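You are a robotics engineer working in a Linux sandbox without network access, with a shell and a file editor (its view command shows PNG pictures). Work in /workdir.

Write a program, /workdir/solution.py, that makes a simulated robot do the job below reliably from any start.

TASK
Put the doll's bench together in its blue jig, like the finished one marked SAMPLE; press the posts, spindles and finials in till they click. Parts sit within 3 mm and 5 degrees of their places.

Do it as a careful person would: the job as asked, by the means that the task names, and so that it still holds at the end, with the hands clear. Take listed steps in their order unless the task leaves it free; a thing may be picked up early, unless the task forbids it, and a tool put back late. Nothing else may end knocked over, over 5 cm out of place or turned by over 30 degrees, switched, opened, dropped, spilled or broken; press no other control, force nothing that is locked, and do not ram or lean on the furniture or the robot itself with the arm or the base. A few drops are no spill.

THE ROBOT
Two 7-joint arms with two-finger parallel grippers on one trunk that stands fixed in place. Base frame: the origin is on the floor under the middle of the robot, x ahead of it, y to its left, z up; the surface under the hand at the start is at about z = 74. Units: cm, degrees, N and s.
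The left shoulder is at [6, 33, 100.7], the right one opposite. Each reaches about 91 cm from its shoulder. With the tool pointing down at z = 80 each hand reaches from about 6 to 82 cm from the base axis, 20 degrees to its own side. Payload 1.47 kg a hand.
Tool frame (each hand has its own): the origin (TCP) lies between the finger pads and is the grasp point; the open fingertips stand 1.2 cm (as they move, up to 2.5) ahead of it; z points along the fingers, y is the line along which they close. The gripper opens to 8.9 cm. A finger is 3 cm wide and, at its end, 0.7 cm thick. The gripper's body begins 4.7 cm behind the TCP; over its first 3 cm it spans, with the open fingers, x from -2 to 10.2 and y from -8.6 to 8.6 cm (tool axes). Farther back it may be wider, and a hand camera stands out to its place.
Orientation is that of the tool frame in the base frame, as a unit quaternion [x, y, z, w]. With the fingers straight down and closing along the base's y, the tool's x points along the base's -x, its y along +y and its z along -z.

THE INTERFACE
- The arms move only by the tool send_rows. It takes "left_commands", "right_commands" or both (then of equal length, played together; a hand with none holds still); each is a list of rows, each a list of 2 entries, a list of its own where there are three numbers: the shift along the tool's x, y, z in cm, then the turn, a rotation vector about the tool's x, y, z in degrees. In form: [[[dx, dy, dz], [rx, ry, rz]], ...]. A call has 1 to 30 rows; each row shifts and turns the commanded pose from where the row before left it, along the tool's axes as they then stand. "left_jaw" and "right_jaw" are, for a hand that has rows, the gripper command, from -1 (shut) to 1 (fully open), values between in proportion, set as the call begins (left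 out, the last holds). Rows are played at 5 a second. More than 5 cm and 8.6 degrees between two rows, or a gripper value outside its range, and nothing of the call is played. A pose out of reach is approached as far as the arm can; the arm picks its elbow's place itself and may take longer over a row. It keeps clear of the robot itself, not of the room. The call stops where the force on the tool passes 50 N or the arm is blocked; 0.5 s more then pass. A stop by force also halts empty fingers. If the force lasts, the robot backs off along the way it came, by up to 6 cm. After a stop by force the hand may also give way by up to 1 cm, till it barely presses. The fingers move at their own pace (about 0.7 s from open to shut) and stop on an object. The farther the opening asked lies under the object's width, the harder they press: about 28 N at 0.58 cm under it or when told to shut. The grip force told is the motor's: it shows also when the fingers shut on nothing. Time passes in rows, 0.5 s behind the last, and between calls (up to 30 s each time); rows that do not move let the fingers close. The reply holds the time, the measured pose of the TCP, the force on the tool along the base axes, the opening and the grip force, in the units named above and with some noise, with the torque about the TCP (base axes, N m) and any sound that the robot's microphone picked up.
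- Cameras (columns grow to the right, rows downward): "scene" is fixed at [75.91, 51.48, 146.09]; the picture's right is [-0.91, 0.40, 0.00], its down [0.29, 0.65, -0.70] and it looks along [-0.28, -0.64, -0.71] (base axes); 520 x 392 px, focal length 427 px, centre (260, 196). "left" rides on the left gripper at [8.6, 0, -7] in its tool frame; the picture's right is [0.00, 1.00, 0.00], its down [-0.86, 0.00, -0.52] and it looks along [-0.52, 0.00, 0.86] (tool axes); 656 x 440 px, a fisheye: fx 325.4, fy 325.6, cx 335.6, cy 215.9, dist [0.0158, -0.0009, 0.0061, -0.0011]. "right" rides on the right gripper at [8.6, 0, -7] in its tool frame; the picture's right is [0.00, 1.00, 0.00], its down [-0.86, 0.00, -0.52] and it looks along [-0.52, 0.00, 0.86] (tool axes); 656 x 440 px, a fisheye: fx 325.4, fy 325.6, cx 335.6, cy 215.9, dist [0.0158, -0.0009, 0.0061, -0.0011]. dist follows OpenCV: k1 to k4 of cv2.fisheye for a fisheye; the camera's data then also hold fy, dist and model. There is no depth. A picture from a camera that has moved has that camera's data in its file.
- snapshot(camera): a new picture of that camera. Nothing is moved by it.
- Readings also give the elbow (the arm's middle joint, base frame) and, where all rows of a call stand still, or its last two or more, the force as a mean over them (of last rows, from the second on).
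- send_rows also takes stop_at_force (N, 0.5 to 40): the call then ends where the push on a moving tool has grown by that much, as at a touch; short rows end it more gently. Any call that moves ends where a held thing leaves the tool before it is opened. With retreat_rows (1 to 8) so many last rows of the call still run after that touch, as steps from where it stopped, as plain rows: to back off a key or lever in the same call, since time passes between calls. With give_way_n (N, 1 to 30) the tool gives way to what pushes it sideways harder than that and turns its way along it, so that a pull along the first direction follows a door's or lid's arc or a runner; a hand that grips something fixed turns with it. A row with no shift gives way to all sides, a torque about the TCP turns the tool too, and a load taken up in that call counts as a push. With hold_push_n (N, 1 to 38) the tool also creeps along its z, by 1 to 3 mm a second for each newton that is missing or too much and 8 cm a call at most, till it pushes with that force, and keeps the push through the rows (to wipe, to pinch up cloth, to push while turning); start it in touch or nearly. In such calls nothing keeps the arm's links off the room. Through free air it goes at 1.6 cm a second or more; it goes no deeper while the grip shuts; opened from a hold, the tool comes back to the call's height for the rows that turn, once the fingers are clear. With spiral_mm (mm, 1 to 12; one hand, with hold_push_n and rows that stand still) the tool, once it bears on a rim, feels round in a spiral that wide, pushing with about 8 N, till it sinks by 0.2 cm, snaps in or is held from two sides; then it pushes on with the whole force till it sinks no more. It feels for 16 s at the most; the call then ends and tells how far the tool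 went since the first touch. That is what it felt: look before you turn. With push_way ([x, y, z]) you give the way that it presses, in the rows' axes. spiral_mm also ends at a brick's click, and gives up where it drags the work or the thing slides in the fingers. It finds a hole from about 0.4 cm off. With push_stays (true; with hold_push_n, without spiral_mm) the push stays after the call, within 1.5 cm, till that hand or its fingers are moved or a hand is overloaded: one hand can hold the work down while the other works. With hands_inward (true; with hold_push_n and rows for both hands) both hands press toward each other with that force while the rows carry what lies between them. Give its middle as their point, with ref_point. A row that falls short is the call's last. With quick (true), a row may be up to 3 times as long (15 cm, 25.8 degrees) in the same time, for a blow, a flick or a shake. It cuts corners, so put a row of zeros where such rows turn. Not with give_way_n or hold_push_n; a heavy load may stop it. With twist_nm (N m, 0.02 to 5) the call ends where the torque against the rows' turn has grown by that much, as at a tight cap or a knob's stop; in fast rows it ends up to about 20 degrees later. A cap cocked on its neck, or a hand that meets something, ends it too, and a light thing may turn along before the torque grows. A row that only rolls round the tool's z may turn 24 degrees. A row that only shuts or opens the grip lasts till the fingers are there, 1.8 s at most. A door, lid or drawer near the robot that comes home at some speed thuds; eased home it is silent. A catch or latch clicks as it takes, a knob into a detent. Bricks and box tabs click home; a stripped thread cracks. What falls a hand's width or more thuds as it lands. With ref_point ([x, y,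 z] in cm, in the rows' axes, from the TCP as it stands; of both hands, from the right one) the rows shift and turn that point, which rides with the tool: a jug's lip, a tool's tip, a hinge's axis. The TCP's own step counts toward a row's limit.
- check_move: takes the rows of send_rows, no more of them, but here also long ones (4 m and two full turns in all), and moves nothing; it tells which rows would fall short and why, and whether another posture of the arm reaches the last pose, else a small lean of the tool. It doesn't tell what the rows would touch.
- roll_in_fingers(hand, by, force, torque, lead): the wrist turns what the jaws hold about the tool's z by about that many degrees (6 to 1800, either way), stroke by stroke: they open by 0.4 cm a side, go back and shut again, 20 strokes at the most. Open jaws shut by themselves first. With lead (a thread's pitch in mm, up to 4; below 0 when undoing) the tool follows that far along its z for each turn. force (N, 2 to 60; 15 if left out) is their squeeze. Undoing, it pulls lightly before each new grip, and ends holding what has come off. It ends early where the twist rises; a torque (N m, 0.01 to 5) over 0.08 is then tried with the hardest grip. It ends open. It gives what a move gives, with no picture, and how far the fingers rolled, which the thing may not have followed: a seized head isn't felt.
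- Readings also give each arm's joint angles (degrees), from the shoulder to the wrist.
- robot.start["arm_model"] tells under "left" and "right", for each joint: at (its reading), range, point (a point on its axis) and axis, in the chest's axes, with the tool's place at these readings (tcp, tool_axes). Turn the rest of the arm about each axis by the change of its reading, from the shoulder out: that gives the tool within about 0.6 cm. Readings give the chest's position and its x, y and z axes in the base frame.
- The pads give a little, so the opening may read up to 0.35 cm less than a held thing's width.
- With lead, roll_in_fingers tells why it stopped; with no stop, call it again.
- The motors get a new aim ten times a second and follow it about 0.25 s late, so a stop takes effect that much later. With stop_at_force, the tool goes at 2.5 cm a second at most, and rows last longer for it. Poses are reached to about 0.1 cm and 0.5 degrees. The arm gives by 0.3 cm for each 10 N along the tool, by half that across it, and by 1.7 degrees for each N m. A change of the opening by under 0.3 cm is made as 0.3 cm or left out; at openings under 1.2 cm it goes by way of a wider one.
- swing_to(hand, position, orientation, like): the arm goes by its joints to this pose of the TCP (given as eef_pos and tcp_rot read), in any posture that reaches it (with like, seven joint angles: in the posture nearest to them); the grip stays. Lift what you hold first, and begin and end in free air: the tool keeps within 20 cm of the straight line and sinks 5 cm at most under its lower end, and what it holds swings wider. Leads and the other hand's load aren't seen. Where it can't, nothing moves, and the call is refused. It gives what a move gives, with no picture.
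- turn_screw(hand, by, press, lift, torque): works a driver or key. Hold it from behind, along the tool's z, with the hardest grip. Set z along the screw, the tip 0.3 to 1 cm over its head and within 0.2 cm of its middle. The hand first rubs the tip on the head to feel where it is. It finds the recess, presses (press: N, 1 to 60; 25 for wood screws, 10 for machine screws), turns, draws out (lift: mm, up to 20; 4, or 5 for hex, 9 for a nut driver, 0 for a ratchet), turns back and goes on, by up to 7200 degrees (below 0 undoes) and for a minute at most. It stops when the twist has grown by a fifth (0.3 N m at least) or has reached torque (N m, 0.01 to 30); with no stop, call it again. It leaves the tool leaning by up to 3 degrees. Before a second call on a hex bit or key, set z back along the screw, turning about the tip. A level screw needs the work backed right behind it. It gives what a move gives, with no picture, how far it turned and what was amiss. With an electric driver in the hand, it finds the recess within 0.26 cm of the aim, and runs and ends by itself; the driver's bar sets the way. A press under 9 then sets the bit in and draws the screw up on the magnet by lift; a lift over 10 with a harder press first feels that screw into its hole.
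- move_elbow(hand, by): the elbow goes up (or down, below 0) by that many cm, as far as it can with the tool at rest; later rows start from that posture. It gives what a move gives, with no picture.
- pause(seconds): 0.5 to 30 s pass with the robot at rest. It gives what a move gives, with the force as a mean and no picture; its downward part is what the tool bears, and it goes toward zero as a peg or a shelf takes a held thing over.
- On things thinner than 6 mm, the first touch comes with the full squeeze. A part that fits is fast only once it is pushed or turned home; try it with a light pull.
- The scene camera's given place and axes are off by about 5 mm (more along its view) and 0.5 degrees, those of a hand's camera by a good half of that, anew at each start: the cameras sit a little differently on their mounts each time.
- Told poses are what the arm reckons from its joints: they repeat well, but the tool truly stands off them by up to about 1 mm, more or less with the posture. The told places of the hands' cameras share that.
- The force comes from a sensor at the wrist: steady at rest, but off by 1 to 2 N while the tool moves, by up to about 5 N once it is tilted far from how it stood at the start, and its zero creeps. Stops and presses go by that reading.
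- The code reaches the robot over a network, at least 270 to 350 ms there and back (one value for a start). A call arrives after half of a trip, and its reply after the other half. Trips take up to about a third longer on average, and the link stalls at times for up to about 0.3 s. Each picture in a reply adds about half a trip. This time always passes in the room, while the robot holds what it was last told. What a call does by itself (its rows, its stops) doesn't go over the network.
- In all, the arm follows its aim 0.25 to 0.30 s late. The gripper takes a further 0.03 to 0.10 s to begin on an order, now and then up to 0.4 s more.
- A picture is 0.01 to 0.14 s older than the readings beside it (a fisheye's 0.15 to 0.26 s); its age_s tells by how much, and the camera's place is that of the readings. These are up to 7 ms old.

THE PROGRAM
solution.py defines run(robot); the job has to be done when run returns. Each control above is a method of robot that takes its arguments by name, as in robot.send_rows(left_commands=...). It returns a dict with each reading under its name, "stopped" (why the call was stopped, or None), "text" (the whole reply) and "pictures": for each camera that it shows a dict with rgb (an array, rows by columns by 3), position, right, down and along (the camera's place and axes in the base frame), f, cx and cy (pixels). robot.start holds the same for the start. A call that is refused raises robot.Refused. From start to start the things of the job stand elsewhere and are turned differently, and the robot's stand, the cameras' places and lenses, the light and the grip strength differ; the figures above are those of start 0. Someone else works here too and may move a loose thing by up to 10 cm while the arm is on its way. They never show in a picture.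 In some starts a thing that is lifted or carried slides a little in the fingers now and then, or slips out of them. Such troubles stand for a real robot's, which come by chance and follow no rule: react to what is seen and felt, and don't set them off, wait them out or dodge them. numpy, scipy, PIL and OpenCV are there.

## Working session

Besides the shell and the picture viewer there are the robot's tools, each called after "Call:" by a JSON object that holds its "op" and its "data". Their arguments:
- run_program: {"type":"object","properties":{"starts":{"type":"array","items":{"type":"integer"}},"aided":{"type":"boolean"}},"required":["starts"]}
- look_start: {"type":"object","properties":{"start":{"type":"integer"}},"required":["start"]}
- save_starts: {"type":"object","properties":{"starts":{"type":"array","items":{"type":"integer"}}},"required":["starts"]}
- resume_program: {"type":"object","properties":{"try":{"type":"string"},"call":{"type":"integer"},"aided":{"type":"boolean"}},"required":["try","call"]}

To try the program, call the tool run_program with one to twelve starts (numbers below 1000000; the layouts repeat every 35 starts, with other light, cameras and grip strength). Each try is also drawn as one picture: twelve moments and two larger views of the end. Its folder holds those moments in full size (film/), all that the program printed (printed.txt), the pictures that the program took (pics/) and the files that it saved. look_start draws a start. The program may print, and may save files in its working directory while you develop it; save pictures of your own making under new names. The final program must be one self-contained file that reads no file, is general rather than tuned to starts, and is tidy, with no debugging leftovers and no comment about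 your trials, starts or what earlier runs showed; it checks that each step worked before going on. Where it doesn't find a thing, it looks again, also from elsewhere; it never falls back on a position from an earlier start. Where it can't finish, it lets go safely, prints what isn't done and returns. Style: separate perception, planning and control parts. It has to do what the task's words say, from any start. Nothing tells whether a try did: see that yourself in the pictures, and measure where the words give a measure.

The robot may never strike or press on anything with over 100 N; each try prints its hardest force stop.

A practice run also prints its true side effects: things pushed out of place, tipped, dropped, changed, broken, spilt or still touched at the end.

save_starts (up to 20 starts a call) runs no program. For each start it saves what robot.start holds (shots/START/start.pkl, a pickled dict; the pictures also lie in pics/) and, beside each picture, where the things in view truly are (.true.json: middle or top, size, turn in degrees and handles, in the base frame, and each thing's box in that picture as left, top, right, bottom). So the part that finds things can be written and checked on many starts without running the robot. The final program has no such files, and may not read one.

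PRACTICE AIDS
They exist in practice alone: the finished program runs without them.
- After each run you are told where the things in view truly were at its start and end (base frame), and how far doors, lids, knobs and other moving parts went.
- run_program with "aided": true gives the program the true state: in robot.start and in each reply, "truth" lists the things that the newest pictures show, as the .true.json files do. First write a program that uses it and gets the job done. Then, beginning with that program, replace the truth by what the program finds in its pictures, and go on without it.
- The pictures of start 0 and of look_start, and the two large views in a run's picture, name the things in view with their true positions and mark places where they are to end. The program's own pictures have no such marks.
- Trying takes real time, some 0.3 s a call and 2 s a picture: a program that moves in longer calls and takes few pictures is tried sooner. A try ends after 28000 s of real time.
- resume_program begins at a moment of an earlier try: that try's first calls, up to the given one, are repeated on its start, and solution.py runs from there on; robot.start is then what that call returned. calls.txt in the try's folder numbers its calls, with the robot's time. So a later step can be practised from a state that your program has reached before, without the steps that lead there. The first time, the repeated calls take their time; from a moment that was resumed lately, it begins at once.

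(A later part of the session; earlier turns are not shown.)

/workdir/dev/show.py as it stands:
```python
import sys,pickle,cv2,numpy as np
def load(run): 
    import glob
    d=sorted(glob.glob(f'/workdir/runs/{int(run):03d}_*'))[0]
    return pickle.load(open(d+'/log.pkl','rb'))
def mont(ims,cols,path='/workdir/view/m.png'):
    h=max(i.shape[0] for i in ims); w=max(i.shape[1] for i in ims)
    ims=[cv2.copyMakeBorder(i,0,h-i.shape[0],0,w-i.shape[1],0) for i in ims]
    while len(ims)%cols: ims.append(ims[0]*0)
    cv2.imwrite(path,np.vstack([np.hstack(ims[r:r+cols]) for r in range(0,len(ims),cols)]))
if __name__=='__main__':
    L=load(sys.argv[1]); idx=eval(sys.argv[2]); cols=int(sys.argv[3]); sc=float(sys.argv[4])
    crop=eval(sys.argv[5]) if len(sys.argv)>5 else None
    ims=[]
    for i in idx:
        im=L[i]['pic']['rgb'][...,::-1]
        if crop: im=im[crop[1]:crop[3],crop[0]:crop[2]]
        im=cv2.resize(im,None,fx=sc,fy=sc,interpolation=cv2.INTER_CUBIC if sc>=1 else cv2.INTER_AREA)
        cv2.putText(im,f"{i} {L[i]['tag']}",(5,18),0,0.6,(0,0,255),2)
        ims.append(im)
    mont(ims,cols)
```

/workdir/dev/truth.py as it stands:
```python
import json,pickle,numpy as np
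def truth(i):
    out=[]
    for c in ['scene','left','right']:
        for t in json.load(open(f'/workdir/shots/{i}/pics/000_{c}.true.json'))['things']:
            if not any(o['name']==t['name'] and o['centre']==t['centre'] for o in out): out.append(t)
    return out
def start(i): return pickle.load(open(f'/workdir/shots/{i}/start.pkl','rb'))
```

```bash
cd /workdir && cat src/b1_view.py
```

```text
# ======================================================================================
# Perception: pictures and shapes
# ======================================================================================

OUTLINE, CREASE, RIM = range(3)


# Materials: least and most redness, and least and most blueness, counted from the table's.
BROWN = np.array([0.12, 2.0, -2.0, 0.1])
PALE = np.array([-0.1, 0.3, -0.4, 0.12])
BLUE = np.array([-2.0, -0.1, 0.17, 2.0])


def ramp(values, low, high):
    """0 at low and 1 at high, straight in between."""
    return np.clip((values - low) / (high - low), 0, 1)


def tints(colours):
    """Redness and blueness of colours, whatever their brightness."""
    logs = np.log(colours + 6.0)
    return logs[..., [0, 2]] - logs[..., [1]]


@dataclass
class Camera:
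    """What has been learnt about a hand's camera."""
    mount: np.ndarray = field(default_factory=pose)     # its true place, in its told frame
    table_tint: np.ndarray = field(default_factory=lambda: np.array([0.12, -0.18]))


class View:
    """A picture from a hand's fisheye camera, and where it was taken."""

    def __init__(self, picture, camera, blockers=()):
        axes = np.array([picture["right"], picture["down"], picture["along"]], float).T
        self.told = pose(picture["position"], Rotation.from_matrix(axes).as_matrix())
        self.camera, self.blockers = camera, list(blockers)
        self.correction = pose()    # how far the arm stood off its told place
        self.slack = (0.0, 0.0)     # by how much (cm, degrees) a fit may correct that
        self.focal = np.array([picture["f"], picture["fy"]], float)
        self.centre = np.array([picture["cx"], picture["cy"]], float)
        self.distortion = [*picture["dist"][::-1], 1.0]
        self.image = cv2.GaussianBlur(picture["rgb"].astype(np.float32), (0, 0), 0.6)

    @property
    def frame(self):
        return self.correction @ self.told @ self.camera.mount

    @property
    def eye(self):
        return self.frame[:3, 3]

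    def project(self, points):
        local = place(inverse(self.frame), points)
        aside = np.maximum(np.linalg.norm(local[..., :2], axis=-1), 1e-9)
        angle = np.arctan2(aside, local[..., 2])
        scale = angle * np.polyval(self.distortion, angle ** 2) / aside
        return local[..., :2] * scale[..., None] * self.focal + self.centre

    def shows(self, points, blockers=()):
        """Which of the points lie within the picture and in the open."""
        pixels = self.project(points)
        seen = ((pixels > 4) & (pixels < np.array(self.image.shape[1::-1]) - 5)).all(-1)
        seen &= np.linalg.norm(pixels - self.centre, axis=-1) < 335
        for solid in [*self.blockers, *blockers]:
            seen &= ~solid.hides(self.eye, points)
        return seen

    def colours(self, pixels):
        flat = pixels.reshape(len(pixels), -1, 2).astype(np.float32)
        found = cv2.remap(self.image, flat, None, cv2.INTER_LINEAR, borderMode=cv2.BORDER_REPLICATE)
        return found.reshape(*pixels.shape[:-1], 3)

    def likeness(self, colours, material):
        tint = tints(colours) - self.camera.table_tint
        inside = np.minimum(tint - material[..., 0::2], material[..., 1::2] - tint)
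        return ramp(inside, -0.04, 0.04).prod(-1)


class Edges(NamedTuple):
    """Points on the edges of a shape, as they show from some place."""
    points: np.ndarray
    directions: np.ndarray
    outward: np.ndarray
    kinds: np.ndarray
    materials: np.ndarray

    @staticmethod
    def of(pieces, material):
        """From pieces (points, direction, outward side, kind)."""
        vectors = [np.vstack([np.broadcast_to(piece[k], piece[0].shape) for piece in pieces])
                   for k in range(3)]
        kinds = np.concatenate([[piece[3]] * len(piece[0]) for piece in pieces])
        return Edges(*vectors, kinds, np.tile(material, (len(kinds), 1)))

    def only(self, which):
        return Edges(*(column[which] for column in self))

    def placed(self, frame):
        return self._replace(points=place(frame, self.points), outward=self.outward @ frame[:3, :3].T,
                             directions=self.directions @ frame[:3, :3].T)


class Block:
    """A box about its middle, with round holes (x, y, radius) in its top and bottom."""

    def __init__(self, size, material, top=(), bottom=()):
        self.half, self.material = np.array(size) / 2, material
        self.top, self.bottom = (np.array(holes, float).reshape(-1, 3) for holes in (top, bottom))

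    def solids(self, frame, margin=0.0):
        return [Solid(frame, self.half, margin)]

    def edges(self, eye):
        found = []
        for a, b, c in ((0, 1, 2), (1, 2, 0), (2, 0, 1)):
            along, first, second = np.eye(3)[[a, b, c]]
            count = int(2.2 * (2 * self.half[a]) ** 0.85) + 3
            spots = np.linspace(0.15 - self.half[a], self.half[a] - 0.15, count)[:, None]
            for one, other in ((1, 1), (1, -1), (-1, 1), (-1, -1)):
                corner = one * first * self.half[b] + other * second * self.half[c]
                facing = np.array([one * first, other * second]) @ unit(eye - corner)
                if facing.max() > 0 and (facing.min() < 0 or facing.min() > 0.15):
                    found.append((corner + spots * along, along, one * first + other * second,
                                  CREASE if facing.min() > 0 else OUTLINE))
        ring = np.array([heading(angle) for angle in range(0, 360, 24)])
        for side, holes in ((1, self.top), (-1, self.bottom)):
            for x, y, radius in holes:
                middle = np.array([x, y, side * self.half[2]])
                if side * unit(eye - middle)[2] > 0.25:
                    found.append((middle + radius * ring, np.cross(Z, ring), -ring, RIM))
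        return Edges.of(found, self.material)


class Lathe:
    """A turned part along z from its lower tip, given by (height, radius) pairs."""

    def __init__(self, profile, material):
        self.profile, self.material = np.array(profile, float), material
        self.length, self.radius = self.profile.max(0)

    def solids(self, frame, margin=0.0):
        half = np.array([0, 0, self.length / 2 - 0.6 * self.radius])
        return [Solid(frame @ pose(Z * self.length / 2), half, self.radius + margin)]

    def radius_at(self, heights):
        return np.interp(heights, *self.profile.T, left=0, right=0)

    def edges(self, eye):
        corners = np.vstack([[0, 0], self.profile, [self.length, 0]])
        slopes = unit(np.diff(corners, axis=0))     # (up, out) along each piece of the profile
        away, towards = np.hypot(*eye[:2]), np.arctan2(eye[1], eye[0])
        found = []
        for start, end, (up, out) in zip(corners, corners[1:], slopes):
            cosine = (start[1] - out * (start[0] - eye[2]) / max(up, 1e-6)) / max(away, 1e-6)
            count = int(np.linalg.norm(end - start) / 0.16 + 0.5)
            if abs(cosine) < 1 and count:
                spots = start + (end - start) * (np.arange(count)[:, None] + 0.5) / count
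                for side in (-1, 1):
                    radial = heading(np.degrees(towards + side * np.arccos(cosine)))
                    found.append((spots[:, :1] * Z + spots[:, 1:] * radial, up * Z + out * radial,
                                  up * radial - out * Z, OUTLINE))
        angles = towards + np.radians(np.arange(6, 360, 12))
        ring = np.column_stack([np.cos(angles), np.sin(angles), 0 * angles])
        for (height, radius), before, after in zip(self.profile, slopes, slopes[1:]):
            points = height * Z + radius * ring
            normals = [up * ring - out * Z for up, out in (before, after)]
            grazed = np.prod([((eye - points) * normal).sum(1) for normal in normals], 0) < 0
            found.append((points[grazed], np.cross(Z, ring[grazed]), sum(normals)[grazed], OUTLINE))
        edges = Edges.of(found, self.material)
        beside = edges.points + 0.03 * unit(edges.outward)
        rays = beside[:, None] + unit(beside - eye)[:, None] * np.linspace(-6, 6, 121)[:, None]
        return edges.only((np.hypot(rays[..., 0], rays[..., 1]) >= self.radius_at(rays[..., 2])).all(1))


class Group:
    """Shapes that stand at fixed places to one another, given as (shape, frame) pairs."""

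    def __init__(self, members):
        self.members = members

    def solids(self, frame, margin=0.0):
        return [solid for shape, own in self.members for solid in shape.solids(frame @ own, margin)]

    def edges(self, eye):
        solids, found = self.solids(pose()), []
        for (shape, frame), own in zip(self.members, solids):
            edges = shape.edges(place(inverse(frame), eye)).placed(frame)
            hidden = [solid.hides(eye, edges.points) for solid in solids if solid is not own]
            found.append(edges.only(~np.any(hidden, 0)) if hidden else edges)
        return Edges(*map(np.concatenate, zip(*found)))


LEG_SPOTS = [(x, y) for x in (-8, 8) for y in (-1.8, 1.8)]
BACK_SPOTS = [(x, 0.43 if abs(x) == 10 else 0.33) for x in (-10, -6.6, -3.3, 0, 3.3, 6.6, 10)]
JIG = Block((24, 9, 3.4), BLUE, top=[(x, y, 0.615) for x, y in LEG_SPOTS])
SEAT = Block((23, 5.8, 1.6), BROWN, top=[(x, 1.9, radius) for x, radius in BACK_SPOTS],
             bottom=[(x, y, 0.41) for x, y in LEG_SPOTS])
RAIL = Block((22.6, 1.6, 2.6), BROWN, top=[(-10, 0, 0.32), (10, 0, 0.32)],
             bottom=[(x, 0, radius) for x, radius in BACK_SPOTS])
LEG = Lathe([(0, 0.41), (0.19, 0.59), (3.28, 0.6), (3.29, 0.65), (3.49, 0.75), (3.81, 0.59),
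             (5.0, 0.75), (5.84, 0.81), (6.38, 0.73), (6.84, 0.6), (7.12, 0.78), (7.8, 0.76),
             (7.81, 0.4), (8.72, 0.39), (8.9, 0.22)], BROWN)
POST = Lathe([(0, 0.28), (0.17, 0.44), (1.04, 0.45), (1.05, 0.74), (1.34, 0.75), (1.8, 0.6),
              (2.12, 0.69), (2.44, 0.74), (5.32, 0.73), (5.76, 0.6), (6.07, 0.56), (6.44, 0.73),
              (6.83, 0.55), (8.04, 0.7), (8.05, 0.44), (8.73, 0.44), (8.9, 0.3)], BROWN)
SPINDLE = Lathe([(0, 0.19), (0.13, 0.34), (1.04, 0.35), (1.05, 0.59), (1.4, 0.6), (1.66, 0.54),
                 (2.15, 0.6), (4.41, 0.6), (5.01, 0.45), (5.34, 0.52), (5.68, 0.42), (8.0, 0.35),
                 (8.76, 0.35), (8.9, 0.22)], PALE)
FINIAL = Lathe([(0, 0.22), (0.15, 0.35), (0.79, 0.35), (0.8, 0.72), (1.15, 0.72), (1.25, 0.58),
                (1.6, 0.76), (2.3, 0.76), (2.75, 0.5), (3.0, 0.15)], BROWN)
```

```bash
cd /workdir && cat src/b2_fit.py
```

```text
# ======================================================================================
# Perception: fitting shapes to pictures
# ======================================================================================

SAMPLING = 0.5      # pixels between the colours read across an edge


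def modes(shift, twist, axes=np.eye(3)):
    """The six ways of being off (shift, turn in radians), as columns one spread long."""
    return block_diag(axes * shift, axes * np.radians(twist))


def motion(step, pivot):
    """The move by a step (shift, turn in radians about the pivot)."""
    rotation = turn(np.degrees(step[3:]))
    return pose(pivot + step[:3] - rotation @ pivot, rotation)


@dataclass
class Guess:
    """A shape at a pose that may be off by the spreads (shift in cm, turn in degrees)."""
    shape: object
    frame: np.ndarray
    shift: object = 0.2
    twist: object = 2.0
    axes: np.ndarray = field(default_factory=lambda: np.eye(3))     # along which they count
    pivot: np.ndarray = field(default_factory=lambda: np.zeros(3))  # in the shape's frame
    support: float = 0.0    # share of the edges in view that the pictures bear out
    seen: int = 0           # number of edge points in view

    def solids(self, margin=0.0):
        return self.shape.solids(self.frame, margin)

    def modes(self):
        return modes(self.shift, self.twist, self.axes)

    def move(self, amounts):
        self.frame = motion(self.modes() @ amounts, place(self.frame, self.pivot)) @ self.frame


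class Probe:
    """The colours of a view along short lines across the edges of a guess."""

    def __init__(self, view, guess, blockers, reach):
        frame, self.view = guess.frame, view
        edges = guess.shape.edges(place(inverse(frame), view.eye)).placed(frame)
        across = np.cross(unit(edges.points - view.eye), unit(edges.directions))
        keep = view.shows(edges.points, blockers) & (np.linalg.norm(across, axis=1) > 0.25)
        across = unit(across) * np.sign((across * edges.outward).sum(1, keepdims=True))
        self.points, self.across, self.kinds = edges.points[keep], across[keep], edges.kinds[keep]
        self.pixel = np.linalg.norm(self.points - view.eye, axis=1, keepdims=True) / view.focal[0]
        self.slopes = self.slopes_about(place(frame, guess.pivot)) @ guess.modes()
        self.offsets = np.arange(-reach, reach + SAMPLING / 2, SAMPLING)
        self.scores = self.contrast = np.zeros((0, len(self.offsets)))
        if keep.any():
            self._read(edges.materials[keep, None])

    def slopes_about(self, pivot):
        """By how many pixels the edge points move for a shift, and for a turn about the pivot."""
        return np.hstack([self.across, np.cross(self.points - pivot, self.across)]) / self.pixel

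    def _read(self, materials):
        view, margin = self.view, 4
        middle = view.project(self.points)
        step = view.project(self.points + self.pixel * self.across) - middle
        offsets = self.offsets[0] + SAMPLING * np.arange(-margin, len(self.offsets) + margin)
        colours = view.colours(middle[:, None] + offsets[:, None] * step[:, None])
        like = view.likeness(colours, materials)
        inside, outside = like[:, :-2 * margin], like[:, 2 * margin:]
        change = colours[:, margin + 1:1 - margin] - colours[:, margin - 1:-1 - margin]
        self.contrast = np.linalg.norm(change, axis=-1)
        strength = np.tanh(self.contrast / (0.16 * colours[:, margin:-margin].mean(-1) + 8))
        sharpest = maximum_filter1d(self.contrast, 7, axis=1)
        strength *= (self.contrast / (sharpest + 1e-6)) ** 2
        kinds = self.kinds[:, None]
        self.scores = strength * inside * np.select(
            [kinds == OUTLINE, kinds == CREASE], [1 - 0.5 * outside, 0.6 * outside],
            change.sum(-1) < 0)

    def rate(self, amounts, blur):
        """How well the edges would be borne out after each of these moves of the guess."""
        scores = grey_dilation(self.scores, structure=-(np.arange(-8, 9)[None] / blur / 4) ** 2)
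        index = np.rint((amounts @ self.slopes.T - self.offsets[0]) / SAMPLING).astype(int)
        index = np.clip(index, 0, len(self.offsets) - 1)
        return scores[np.arange(len(scores)), index].sum(1)

    def matches(self, blur):
        """For each point, the offset in pixels of the edge that suits it best, and its score."""
        rows = np.arange(len(self.scores))
        left, middle, right = self.contrast[:, :-2], self.contrast[:, 1:-1], self.contrast[:, 2:]
        scores = self.scores[:, 1:-1] * ((middle >= left) & (middle > right))
        best = (scores / (1 + (self.offsets[1:-1] / blur) ** 2)).argmax(1)
        left, middle, right = left[rows, best], middle[rows, best], right[rows, best]
        fraction = np.clip((right - left) / np.maximum(4 * middle - 2 * left - 2 * right, 1e-6), -1, 1)
        return self.offsets[1:-1][best] + SAMPLING * fraction, scores[rows, best]


def search(guess, views, blockers):
    """Moves a guess to where its edges are best borne out, within its spreads."""
    chance, moved = np.random.default_rng(0), np.zeros(6)
    for scale in (1.0, 0.3):
        probes = [Probe(view, guess, blockers, 1) for view in views]
        blurs = [np.linalg.norm(probe.slopes, axis=1) for probe in probes]
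        if not sum(map(len, blurs)):
            break
        blur = scale * np.percentile(np.concatenate(blurs), 80)
        probes = [Probe(view, guess, blockers, np.ceil(min(3 * blur + 2, 45))) for view in views]
        probes = [probe for probe in probes if len(probe.points)]
        count = sum(len(probe.points) for probe in probes)
        best = np.zeros((1, 6))
        for narrowing in (1.2, 0.5, 0.25, 0.12):
            tries = best[chance.integers(len(best), size=500)]
            tries = np.vstack([best, tries + scale * narrowing * chance.normal(size=tries.shape)])
            rating = sum(probe.rate(tries, max(blur * narrowing / 3, 0.7)) for probe in probes)
            best = tries[np.argsort(0.008 * ((tries + moved) ** 2).sum(1) - rating / count)[:10]]
        guess.move(best[0])
        moved += best[0]
    return moved


def fit(guesses, views, blockers=(), mount=(0.0, 0.0)):
    """Brings the guesses into line with the views.

    Each view may give way by its slack. With mount (cm, degrees) the place of the camera on its
    hand is corrected as well.
    """
    def in_front(guess):
        return sum((other.solids() for other in guesses if other is not guess), list(blockers))

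    # The unknowns, in units of their spreads: six for each guess, each view and the mount, and
    # one for each guess by which blur makes its outline seem wider or narrower.
    count = len(guesses) + len(views) + 1
    size, camera = 6 * count + len(guesses), views[0].camera
    total = np.zeros(size)
    for g, guess in enumerate(guesses):
        total[6 * g:6 * g + 6] = search(guess, views, in_front(guess))
    for reach, blur in ((4, 2.5), (3, 1.5), (2.5, 1.0), (2.5, 1.0)):
        pieces = [(np.zeros((0, size)), [], [], [])]
        for (g, guess), (v, view) in product(enumerate(guesses), enumerate(views, len(guesses))):
            probe = Probe(view, guess, in_front(guess), reach)
            if len(probe.points):
                block, own = np.zeros((len(probe.points), size)), -probe.slopes_about(view.eye)
                block[:, 6 * g:6 * g + 6] = probe.slopes
                block[:, 6 * v:6 * v + 6] = own @ modes(*view.slack)
                block[:, 6 * count - 6:6 * count] = own @ modes(*mount, view.frame[:3, :3])
                block[:, 6 * count + g] = 0.15 * (probe.kinds == OUTLINE)
                pieces.append((block, *probe.matches(blur), [g] * len(block)))
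        rows, offsets, scores, owners = map(np.concatenate, zip(*pieces))
        total[6 * count:] = 0
        step = np.zeros(size)
        for _ in range(6):
            weights = scores / (1 + ((offsets - rows @ step) / (0.6 * blur)) ** 2) ** 2
            step = np.linalg.solve(rows.T * weights @ rows + np.eye(size),
                                   rows.T * weights @ offsets - total)
        total += step
        amounts = step[:6 * count].reshape(count, 6)
        borne_out = (scores > 0.25) & (np.abs(offsets - rows @ step) < 1.0)
        for g, guess in enumerate(guesses):
            guess.move(amounts[g])
            guess.seen = int((owners == g).sum())
            guess.support = borne_out[owners == g].sum() / max(guess.seen, 1)
        for view, own in zip(views, amounts[len(guesses):]):
            view.correction = motion(modes(*view.slack) @ own, view.eye) @ view.correction
        camera.mount = camera.mount @ motion(modes(*mount) @ amounts[-1], np.zeros(3))


def register(view, guess, blockers=()):
    """Corrects a view from the other hand so that it agrees on the guess; False if it can't."""
    own = replace(guess, shift=0.3, twist=0.8)
    fit([own], [view], blockers)
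    view.correction = guess.frame @ inverse(own.frame) @ view.correction
    view.slack = (0.2, 0.5)
    return own.support > 0.5 and own.seen > 60
```

```bash
cd /workdir && cat src/c1_plan.py
```

```text
# ======================================================================================
# Planning
# ======================================================================================

WRIST_BACK, WRIST_OFFSET = 24.7, 7.6    # from the TCP back to the wrist, and across to joint 6
STRETCH = 63.9                          # longest usable span from shoulder to joint 6
ARM_RADIUS = 6.0
CAMERA_PLACE = np.array([8.6, 0, -7])   # in the tool frame
SIGHT = 24.0                            # angle from the tool's z at which the camera sees best
AZIMUTHS = np.arange(-180, 180, 15)
ROLL_LIMIT = 148.0                      # beyond this angle of joint 7 the arm throws its elbow


class Chain:
    """Kinematics of one arm, for many poses at once."""

    def __init__(self, model, chest, chest_axes):
        axes = np.array(chest_axes, float).T
        self.rest = np.radians(model["at"])
        self.low, self.high = np.radians(model["range"]).T + np.radians([[5], [-5]])
        self.points = np.array(model["point"]) @ axes.T + chest
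        self.axes = unit(np.array(model["axis"]) @ axes.T)
        self.tcp = axes @ model["tcp"] + chest
        self.tool = Rotation.from_matrix(axes @ np.array(model["tool_axes"]).T).as_matrix()
        self.shoulder = self.points[0]
        self.skews = [np.cross(np.eye(3), axis) for axis in self.axes]

    def forward(self, joints):
        """TCP positions and rotations, and a point on and the direction of each joint's axis."""
        count = len(joints)
        rotation, offset = np.tile(np.eye(3), (count, 1, 1)), np.zeros((count, 3))
        points, axes = np.zeros((2, count, 7, 3))
        for j, skew in enumerate(self.skews):
            points[:, j] = rotation @ self.points[j] + offset
            axes[:, j] = rotation @ self.axes[j]
            angle = (joints[:, j] - self.rest[j])[:, None, None]
            rotation = rotation @ (np.eye(3) + np.sin(angle) * skew
                                   + (1 - np.cos(angle)) * (skew @ skew))
            offset = points[:, j] - rotation @ self.points[j]
        return rotation @ self.tcp + offset, rotation @ self.tool, points, axes

    def descend(self, poses, joints, rounds, elbow_freedom=1.0):
        """Damped least squares from the given joints: the joints reached and the misses."""
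        weight = np.array([1, 1, elbow_freedom, 1, 1, 1, 1])
        for _ in range(rounds):
            position, rotation, points, axes = self.forward(joints)
            twist = Rotation.from_matrix(poses[:, :3, :3] @ rotation.transpose(0, 2, 1))
            miss = np.hstack([(poses[:, :3, 3] - position) / 30, twist.as_rotvec()])
            slopes = np.concatenate([np.cross(axes, position[:, None] - points) / 30, axes], 2)
            slopes = slopes * weight[:, None]
            gram = slopes.transpose(0, 2, 1) @ slopes + 5e-4 * np.eye(6)
            step = (slopes @ np.linalg.solve(gram, miss[..., None]))[..., 0] * weight
            step *= np.minimum(1, 0.4 / np.maximum(np.abs(step).max(1, keepdims=True), 1e-9))
            joints = np.clip(joints + step, self.low, self.high)
        return joints, 30 * np.linalg.norm(miss, axis=1)

    def span(self, poses):
        """Shortest distance from the shoulder to joint 6 with the tool at these poses."""
        along = poses[..., :3, 2]
        to_shoulder = self.shoulder - poses[..., :3, 3] + WRIST_BACK * along
        across = to_shoulder - (to_shoulder * along).sum(-1, keepdims=True) * along
        return np.linalg.norm(to_shoulder - WRIST_OFFSET * unit(across), axis=-1)

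    def postures(self, poses):
        """An elbow-up posture for each pose and its strain (infinite where there is none)."""
        poses = np.asarray(poses)
        joints, strain = np.zeros((len(poses), 7)), np.full(len(poses), np.inf)
        span = self.span(poses)
        near = np.flatnonzero(span < STRETCH)
        if not len(near):
            return joints, strain
        wrist = poses[near, :3, 3] - WRIST_BACK * poses[near, :3, 2] - self.shoulder
        seeds = np.tile(np.radians([0, 20, 0, 100, 0, 50, 0]), (3, len(near), 1))
        seeds[..., 0] = np.arctan2(wrist[:, 1], wrist[:, 0]) * np.sign(self.axes[0, 2])
        seeds[..., 6] = np.radians([[-110], [0], [110]])
        found, miss = self.descend(np.tile(poses[near], (3, 1, 1)), seeds.reshape(-1, 7), 26, 0.3)
        size = np.degrees(np.abs(found))
        cost = (size[:, 6] / 150) ** 4 + (size[:, 4] / 110) ** 4 + (size[:, 2] / 40) ** 2
        cost += np.maximum(size[:, 3] - 145, 0) / 20
        cost[(miss > 0.3) | (size[:, 6] > ROLL_LIMIT) | (size[:, 4] > 130)] = np.inf
        best = cost.reshape(3, -1).argmin(0) * len(near) + np.arange(len(near))
        joints[near] = found[best]
        strain[near] = cost[best] + (np.maximum(span[near] - 58, 0) / 5) ** 2
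        return joints, strain

    def follows(self, joints, path):
        """Whether the arm, starting from these joints, keeps to the path with its wrist in range."""
        joints = joints[None]
        roll = max(abs(joints[0, 6]) + 0.05, np.radians(ROLL_LIMIT + 6))
        for frame in path:
            joints, miss = self.descend(frame[None], joints, 5)
            if miss[0] > 0.8 or abs(joints[0, 6]) > roll or abs(joints[0, 4]) > np.radians(150):
                return False
        return True

    def forearm(self, joints):
        """For each posture, points along the arm from the elbow to the wrist."""
        points = self.forward(joints)[2]
        return points[:, 3:4] + (points[:, 5:6] - points[:, 3:4]) * np.linspace(0, 1, 6)[:, None]

    def drawn_in(self, frame):
        """The pose, moved level towards the shoulder until it is within reach."""
        inward = unit((self.shoulder - frame[:3, 3]) * [1, 1, 0])
        for _ in range(6):
            frame = shifted(frame, inward * max(self.span(frame) - STRETCH + 0.3, 0))
        return frame


def box_skin(low, high, spacing, margin=0.0):
    """Points (x, y, z, margin) all over the faces of a box."""
    counts = [max(2, int(np.ceil((b - a) / spacing)) + 1) for a, b in zip(low, high)]
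    index = np.indices(counts).reshape(3, -1).T
    index = index[((index == 0) | (index == np.array(counts) - 1)).any(1)]
    points = low + index / (np.array(counts) - 1) * np.subtract(high, low)
    return np.column_stack([points, np.full(len(points), margin)])


def fingertip(gap):
    """How far the fingertips stand ahead of the TCP at this opening."""
    return np.sqrt(5.5 ** 2 - (gap / 2 - 0.9) ** 2) - 3.0


def gripper_skin(gap):
    """Balls (x, y, z, radius) in the tool frame that cover the gripper and its camera."""
    tip, pad = fingertip(gap), gap / 2
    knuckle = np.linspace([0, pad + 1.0, tip - 4.6, 1.0],
                          [0, 5.2 + 0.35 * gap, -4.3 - 0.3 * gap, 1.1], 5)
    finger = np.vstack([box_skin([-1.55, pad, tip - 1.0], [1.55, pad + 0.75, tip], 0.65),
                        box_skin([-1.55, pad, tip - 5.0], [1.55, pad + 1.5, tip - 1.0], 0.8),
                        knuckle + [0.6, 0, 0, 0], knuckle - [0.6, 0, 0, 0]])
    return np.vstack([finger, finger * [1, -1, 1, 1],
                      box_skin([-1.6, -4.6, -10], [2.7, 4.6, -5.5], 1.3, 1.0),
                      box_skin([-2.3, -3.6, -16], [2.3, 3.6, -10], 2.2, 1.9),
                      [[-4.3, y, z, 2.0] for y in (-1, 1) for z in (-9.3, -11.8)],
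                      [[9.6, 0, -8.5, 2.7], [6.5, 0, -10.8, 1.6]],
                      [[0, 0, -18, 5.6], [0, 0, -22, 5.6], [0, 0, -26, 6.5]]])


def finger_solids(tool, gap):
    """Boxes round the fingers and the gripper's body, for telling what they hide."""
    tip, solids = fingertip(gap), [Solid(tool @ pose([0, 0, -7.5]), np.array([3.4, 6.0, 3.0]))]
    for side in (-1, 1):
        for middle, half in (([0, gap / 2 + 0.45, tip - 2.5], [1.6, 0.45, 2.55]),
                             ([0, gap / 2 + 0.85, tip - 3.0], [1.6, 0.75, 2.05]),
                             ([0, gap / 2 + 3.0, tip - 5.6], [1.7, 2.9, 1.7])):
            solids.append(Solid(tool @ pose(np.multiply(middle, [1, side, 1])), np.array(half)))
    return solids


def clearances(poses, skin, obstacles):
    """For each tool pose, the smallest distance from the balls of the skin to any obstacle."""
    poses = np.asarray(poses)
    points = skin[:, :3] @ poses[:, :3, :3].transpose(0, 2, 1) + poses[:, None, :3, 3]
    least = np.full(len(poses), np.inf)
    for solid in obstacles:
        near = solid.distances(poses[:, :3, 3]) < 32
        if near.any():
            least[near] = np.minimum(least[near], (solid.distances(points[near]) - skin[:, 3]).min(1))
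    return least


def rate(chain, poses, skin, obstacles, least=0.2, rises=(0.0,)):
    """What each tool pose costs in strain and tight fit; infinite where it can't be taken.

    The poses must also be open to the arm when raised by each of the rises.
    """
    poses = np.asarray(poses)
    costs = np.zeros(len(poses))
    raised = [poses + (pose(Z * rise) - pose()) for rise in rises]
    for frames in raised:
        costs[chain.span(frames) >= STRETCH] = np.inf
    for frames in raised:
        live = np.flatnonzero(np.isfinite(costs))
        room = clearances(frames[live], skin, obstacles)
        costs[live] += np.where(room >= least, 0.5 / (np.maximum(room, 0) + 0.2), np.inf) / len(rises)
    for frames in raised[:1] + raised[1:][-1:]:
        live = np.flatnonzero(np.isfinite(costs))
        joints, strain = chain.postures(frames[live])
        forearm = chain.forearm(joints)
        for solid in obstacles:
            strain[solid.distances(forearm).min(1, initial=np.inf) < ARM_RADIUS + 1.5] = np.inf
        costs[live] += strain / min(len(rises), 2)
    return costs


def viewpoints(target, azimuths, tilts, distances):
    """Tool poses whose camera sees the target, looking towards an azimuth at a tilt from plumb."""
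    for azimuth, tilt, reach in product(azimuths, tilts, distances):
        eye = target - reach * pointing(azimuth, tilt)[:, 2]
        for rotation in (pointing(azimuth, tilt - SIGHT), pointing(azimuth + 180, -tilt - SIGHT)):
            yield pose(eye - rotation @ CAMERA_PLACE, rotation)


def wrist_turns(start, goal, count):
    """The two ways of turning the tool from one rotation to another, the shorter first."""
    tilts, spins = [], []
    for rotation in (start, goal):
        tilt = turn_onto(-Z, rotation[:, 2])
        tilts.append(turn_vector(tilt))
        spins.append(bearing(-(tilt.T @ rotation)[:, 0]))
    short = (spins[1] - spins[0] + 180) % 360 - 180
    for spin in (short, short - np.copysign(360, short)):
        steps = max(count, int((abs(spin) + np.linalg.norm(tilts[1] - tilts[0])) / 7.5) + 1)
        yield [turn(tilts[0] + (tilts[1] - tilts[0]) * t) @ pointing(spins[0] + spin * t)
               for t in np.arange(steps + 1) / steps]


def find_route(chain, joints, start, goal, skin, obstacles):
    """Poses that lead from start to goal clear of the obstacles, or None."""
    ends = clearances([start, goal], skin, obstacles)
    count = int(distance(start, goal)[0] / 4) + 1
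    top = max(start[2, 3], goal[2, 3])
    levels = [(start[2, 3], goal[2, 3])] + [(top + up, top + up) for up in (0, 3, 6, 10, 15, 21, 28)]
    for rotations in wrist_turns(start[:3, :3], goal[:3, :3], count):
        for first, last in levels:
            line = np.linspace([*start[:2, 3], first], [*goal[:2, 3], last], len(rotations))
            corners = [start] + [chain.drawn_in(pose(*p)) for p in zip(line, rotations)] + [goal]
            path = [start]
            for corner in corners[1:]:
                if max(distance(path[-1], corner)) > 1e-3:
                    path += between(path[-1], corner)
            fine = [start] + [p for a, b in zip(path, path[1:]) for p in between(a, b, 1.5, 4)]
            moved = np.array([[sum(distance(p, end) * np.array([1, 0.1])) for end in (start, goal)]
                              for p in fine])
            wanted = np.minimum((ends - 0.15 + 0.12 * np.maximum(moved - 4, 0)).min(1), 2.0)
            if (clearances(fine, skin, obstacles) >= wanted).all() and chain.follows(joints, path[1:]):
                return path[1:]
    return None
```

```bash
cd /workdir && cat src/d_ctl.py; cat dev/trace.py dev/lib.py
```

```text
# ======================================================================================
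# Control
# ======================================================================================

FULL_OPENING = 8.9
STILL = [[0.0, 0.0, 0.0], [0.0, 0.0, 0.0]]


class Setback(Exception):
    """A step did not work out, and may be tried again after a new look."""


class Hand:
    """One arm with its gripper and camera."""

    def __init__(self, robot, side):
        start = robot.start
        self.robot, self.side = robot, side
        self.chain = Chain(start["arm_model"][side], np.array(start["chest position"]),
                           start["chest axes"])
        self.camera = Camera()
        self.load = None
        self.clicked = False
        self._read(start)
        self.aim = self.pose        # the commanded pose, from which the next row counts

    def _read(self, reply):
        def reading(name):
            return np.array(reply[f"{self.side}_{name}"], float)
        self.pose = pose(reading("eef_pos"), Rotation.from_quat(reading("tcp_rot")).as_matrix())
        self.joints = np.radians(reading("joint angles"))
        self.gap = float(reading("finger_gap"))
        self.force = reading("mean force" if f"{self.side}_mean force" in reply else "contact_force")
        self.clicked |= any(sound in str(reply.get("heard")) for sound in ("snap", "click"))

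    def _send(self, path, gap, options):
        """Plays at most 30 poses as rows; returns why the call was stopped, or None."""
        frames = [self.aim] + path
        steps = [inverse(a) @ b for a, b in zip(frames, path)]
        rows = [[s[:3, 3].round(5).tolist(), turn_vector(s[:3, :3]).round(5).tolist()] for s in steps]
        if gap is not None:
            options = {**options, f"{self.side}_jaw": float(np.clip(2 * gap / FULL_OPENING - 1, -1, 1))}
        reply = self.robot.send_rows(**{f"{self.side}_commands": rows}, **options)
        self._read(reply)
        stopped = reply["stopped"]
        self.aim = path[-1]
        if stopped and "row's line" in stopped:
            fine = [p for a, b in zip(frames, path) for p in [a] + between(a, b, 0.02)]
            self.aim = min(fine, key=lambda p: np.linalg.norm(p[:3, 3] - self.pose[:3, 3]))
        elif stopped:
            self.aim = self.pose
        TRACE(self, reply, path, options)
        return stopped

    def play(self, path, gap=None, **options):
        for first in range(0, len(path), 30):
            stopped = self._send(path[first:first + 30], gap, options)
            if stopped:
                return stopped
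        return None

    def is_at(self, frame, leeway=1.0):
        return (np.array(distance(self.pose, frame)) < np.array([0.18, 0.8]) * leeway).all()

    def go(self, path, gap=None):
        """Follows a path through free air and makes sure of having arrived."""
        goal = path[-1]
        stopped = self.play(path + [goal], gap)
        if not stopped and not self.is_at(goal):
            stopped = self.play([goal] * 3)
        if not stopped and not self.is_at(goal) and self.is_at(goal, 12):
            self.aim = self.pose
            stopped = self.play(between(self.pose, goal, 1.0) + [goal] * 2)
        if stopped:
            raise Setback(f"the {self.side} hand was stopped: {stopped}")
        if not self.is_at(goal, 2.5):
            self.aim = self.pose
            raise Setback(f"the {self.side} hand fell short of its aim")

    def line(self, goal, step=4.5, gap=None):
        self.go(between(self.aim, goal, step), gap)

    def touch(self, goal, force, step=0.4):
        """Moves straight to the goal, but no farther than to a touch; True if it touched."""
        stopped = self.play(between(self.aim, goal, step), stop_at_force=force)
        if stopped and "held thing left" in stopped:
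            raise Setback("the part slipped out of the fingers")
        return bool(stopped)

    def grip(self, gap):
        self.play([self.aim], gap)

    def weigh(self):
        """The mean force on the resting tool."""
        self.play([self.aim] * 4)
        return self.force

    def look(self):
        """A new picture from this hand's camera."""
        picture = self.robot.snapshot(camera=self.side)["pictures"][self.side]
        view = View(picture, self.camera, finger_solids(self.pose, self.gap))
        KEEP(self, picture, view)
        return view

    def swing(self, goal, joints):
        """Goes to the pose by the joints, into the posture nearest to the given one."""
        self._read(self.robot.swing_to(
            hand=self.side, position=goal[:3, 3].tolist(), like=np.degrees(joints).tolist(),
            orientation=Rotation.from_matrix(goal[:3, :3]).as_quat().tolist()))
        self.aim = goal if self.is_at(goal, 1.5) else self.pose


import pickle
LOG=[]; VERBOSE=True
def TRACE(h,reply,path,options):
    if VERBOSE:
        e=h.pose[:3,3]-h.aim[:3,3]; a=turn_vector(h.pose[:3,:3]@h.aim[:3,:3].T)
        extra={k:v for k,v in reply.items() if not k.startswith(('left','right','chest','text','time','pictures','stopped','truth'))}
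        print('   %s t%.1f n%d p%s e%s a%s F%s g%.2f '%(h.side[0],reply['time'],len(path),h.pose[:3,3].round(2),e.round(2),a.round(1),h.force.round(1),h.gap),[v for k,v in options.items() if k!='push_way'] or '',(reply['stopped'] or '')[:18],extra or '')
def keep(h,tag):
    o=h.robot.snapshot(camera=h.side)
    LOG.append(dict(tag=tag,cam=h.side,pic=o['pictures'][h.side],T={x.side:x.pose for x in HANDS},gap=h.gap,truth=o.get('truth')))
    return o
def dump(): pickle.dump(LOG,open('log.pkl','wb'))
HANDS=[]
np.set_printoptions(suppress=True,linewidth=200)

TAG=['']
def KEEP(h,picture,view):
    LOG.append(dict(tag=TAG[0],cam=h.side,pic=picture,T={x.side:x.pose for x in HANDS},gap=h.gap,gaps={x.side:x.gap for x in HANDS},mount=h.camera.mount.copy(),tint=h.camera.table_tint.copy()))
def show_pose(F): return '%s yaw %.2f tilt %.2f'%(F[:3,3].round(3),bearing(F[:3,0]),angle_between(F[:3,2],Z))
import glob
import pickle
for f in sorted(glob.glob('/workdir/src/[a-e]*.py')): exec(compile(open(f).read(),f,'exec'))
from truth import truth,start
from show import load,mont
np.set_printoptions(suppress=True,linewidth=200,precision=3)
def draw(view,guesses,blockers=(),sc=2,crop=None,rad=1):
    im=cv2.resize(view.image[...,::-1].astype(np.uint8),None,fx=sc,fy=sc,interpolation=cv2.INTER_CUBIC); allp=[]
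    for g in guesses:
        p=Probe(view,g,sum((o.solids() for o in guesses if o is not g),list(blockers)),2.5)
        if not len(p.points): continue
        off,s=p.matches(1.0); uv=view.project(p.points); allp.append(uv)
        for q,o,ss in zip(uv,off,s):
            cv2.circle(im,tuple(np.rint(((q+0.5)*sc-0.5)*16).astype(int)),rad*16,(0,255,0) if ss>.25 and abs(o)<1 else (0,0,255),-1,cv2.LINE_AA,4)
    if crop and allp:
        c=(np.vstack(allp).min(0)+np.vstack(allp).max(0))/2*sc; w,h=crop
        x=int(np.clip(c[0]-w/2,0,max(im.shape[1]-w,0))); y=int(np.clip(c[1]-h/2,0,max(im.shape[0]-h,0))); im=im[y:y+h,x:x+w]
    return im
def show_pose(F): return '%s yaw %.2f tilt %.2f'%(F[:3,3].round(3),bearing(F[:3,0]),angle_between(F[:3,2],Z))
def mk(e,cams=None):
    c=Camera(e['mount'].copy(),e['tint'].copy()) if cams is None else cams[e['cam']]
    return View(e['pic'],c,finger_solids(e['T'][e['cam']],e['gap']))
def refine_profile(shape,pairs,smooth=0.02):
    """pairs: list of (guess, views). Linear update of the profile's heights and radii."""
    P=shape.profile; n=len(P); A=[];b=[]
    for g,V in pairs:
        for v in V:
            p=Probe(v,g,[],3)
            if not len(p.points): continue
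            off,s=p.matches(1.5); loc=place(inverse(g.frame),p.points); ac=p.across@g.frame[:3,:3]
            for q,a,o,ss,px in zip(loc,ac,off,s,p.pixel[:,0]):
                if ss<0.35: continue
                sr=np.array([q[2],np.hypot(q[0],q[1])]); rad=unit(q[:2]); best=(9,0,0)
                for i in range(n-1):
                    d=P[i+1]-P[i]; t=np.clip((sr-P[i])@d/(d@d),0,1); e=np.linalg.norm(P[i]+t*d-sr)
                    if e<best[0]: best=(e,i,t)
                _,i,t=best; row=np.zeros((n,2)); c=np.array([a[2],a[:2]@rad])/px; row[i]=(1-t)*c; row[i+1]=t*c
                A.append(row.ravel()); b.append(o)
    A=np.array(A); b=np.array(b); pri=np.tile([1/0.04,1/0.05],n); pri[0]=pri[-2]=1e4; x=np.zeros(2*n)
    for _ in range(4):
        w=1/(1+((b-A@x)/0.5)**2); x=np.linalg.solve(A.T*w@A+np.diag(pri**2),A.T*w@b)
    print('rms',np.std(b).round(2),np.std(b-A@x).round(2),len(b))
    Q=P+x.reshape(n,2)
    for i in range(1,n): Q[i,0]=max(Q[i,0],Q[i-1,0]+0.002)
    shape.profile=Q; shape.length,shape.radius=Q.max(0)
Block.solid=Lathe.solid=lambda s,f,m=0: s.solids(f,m)[0]
```

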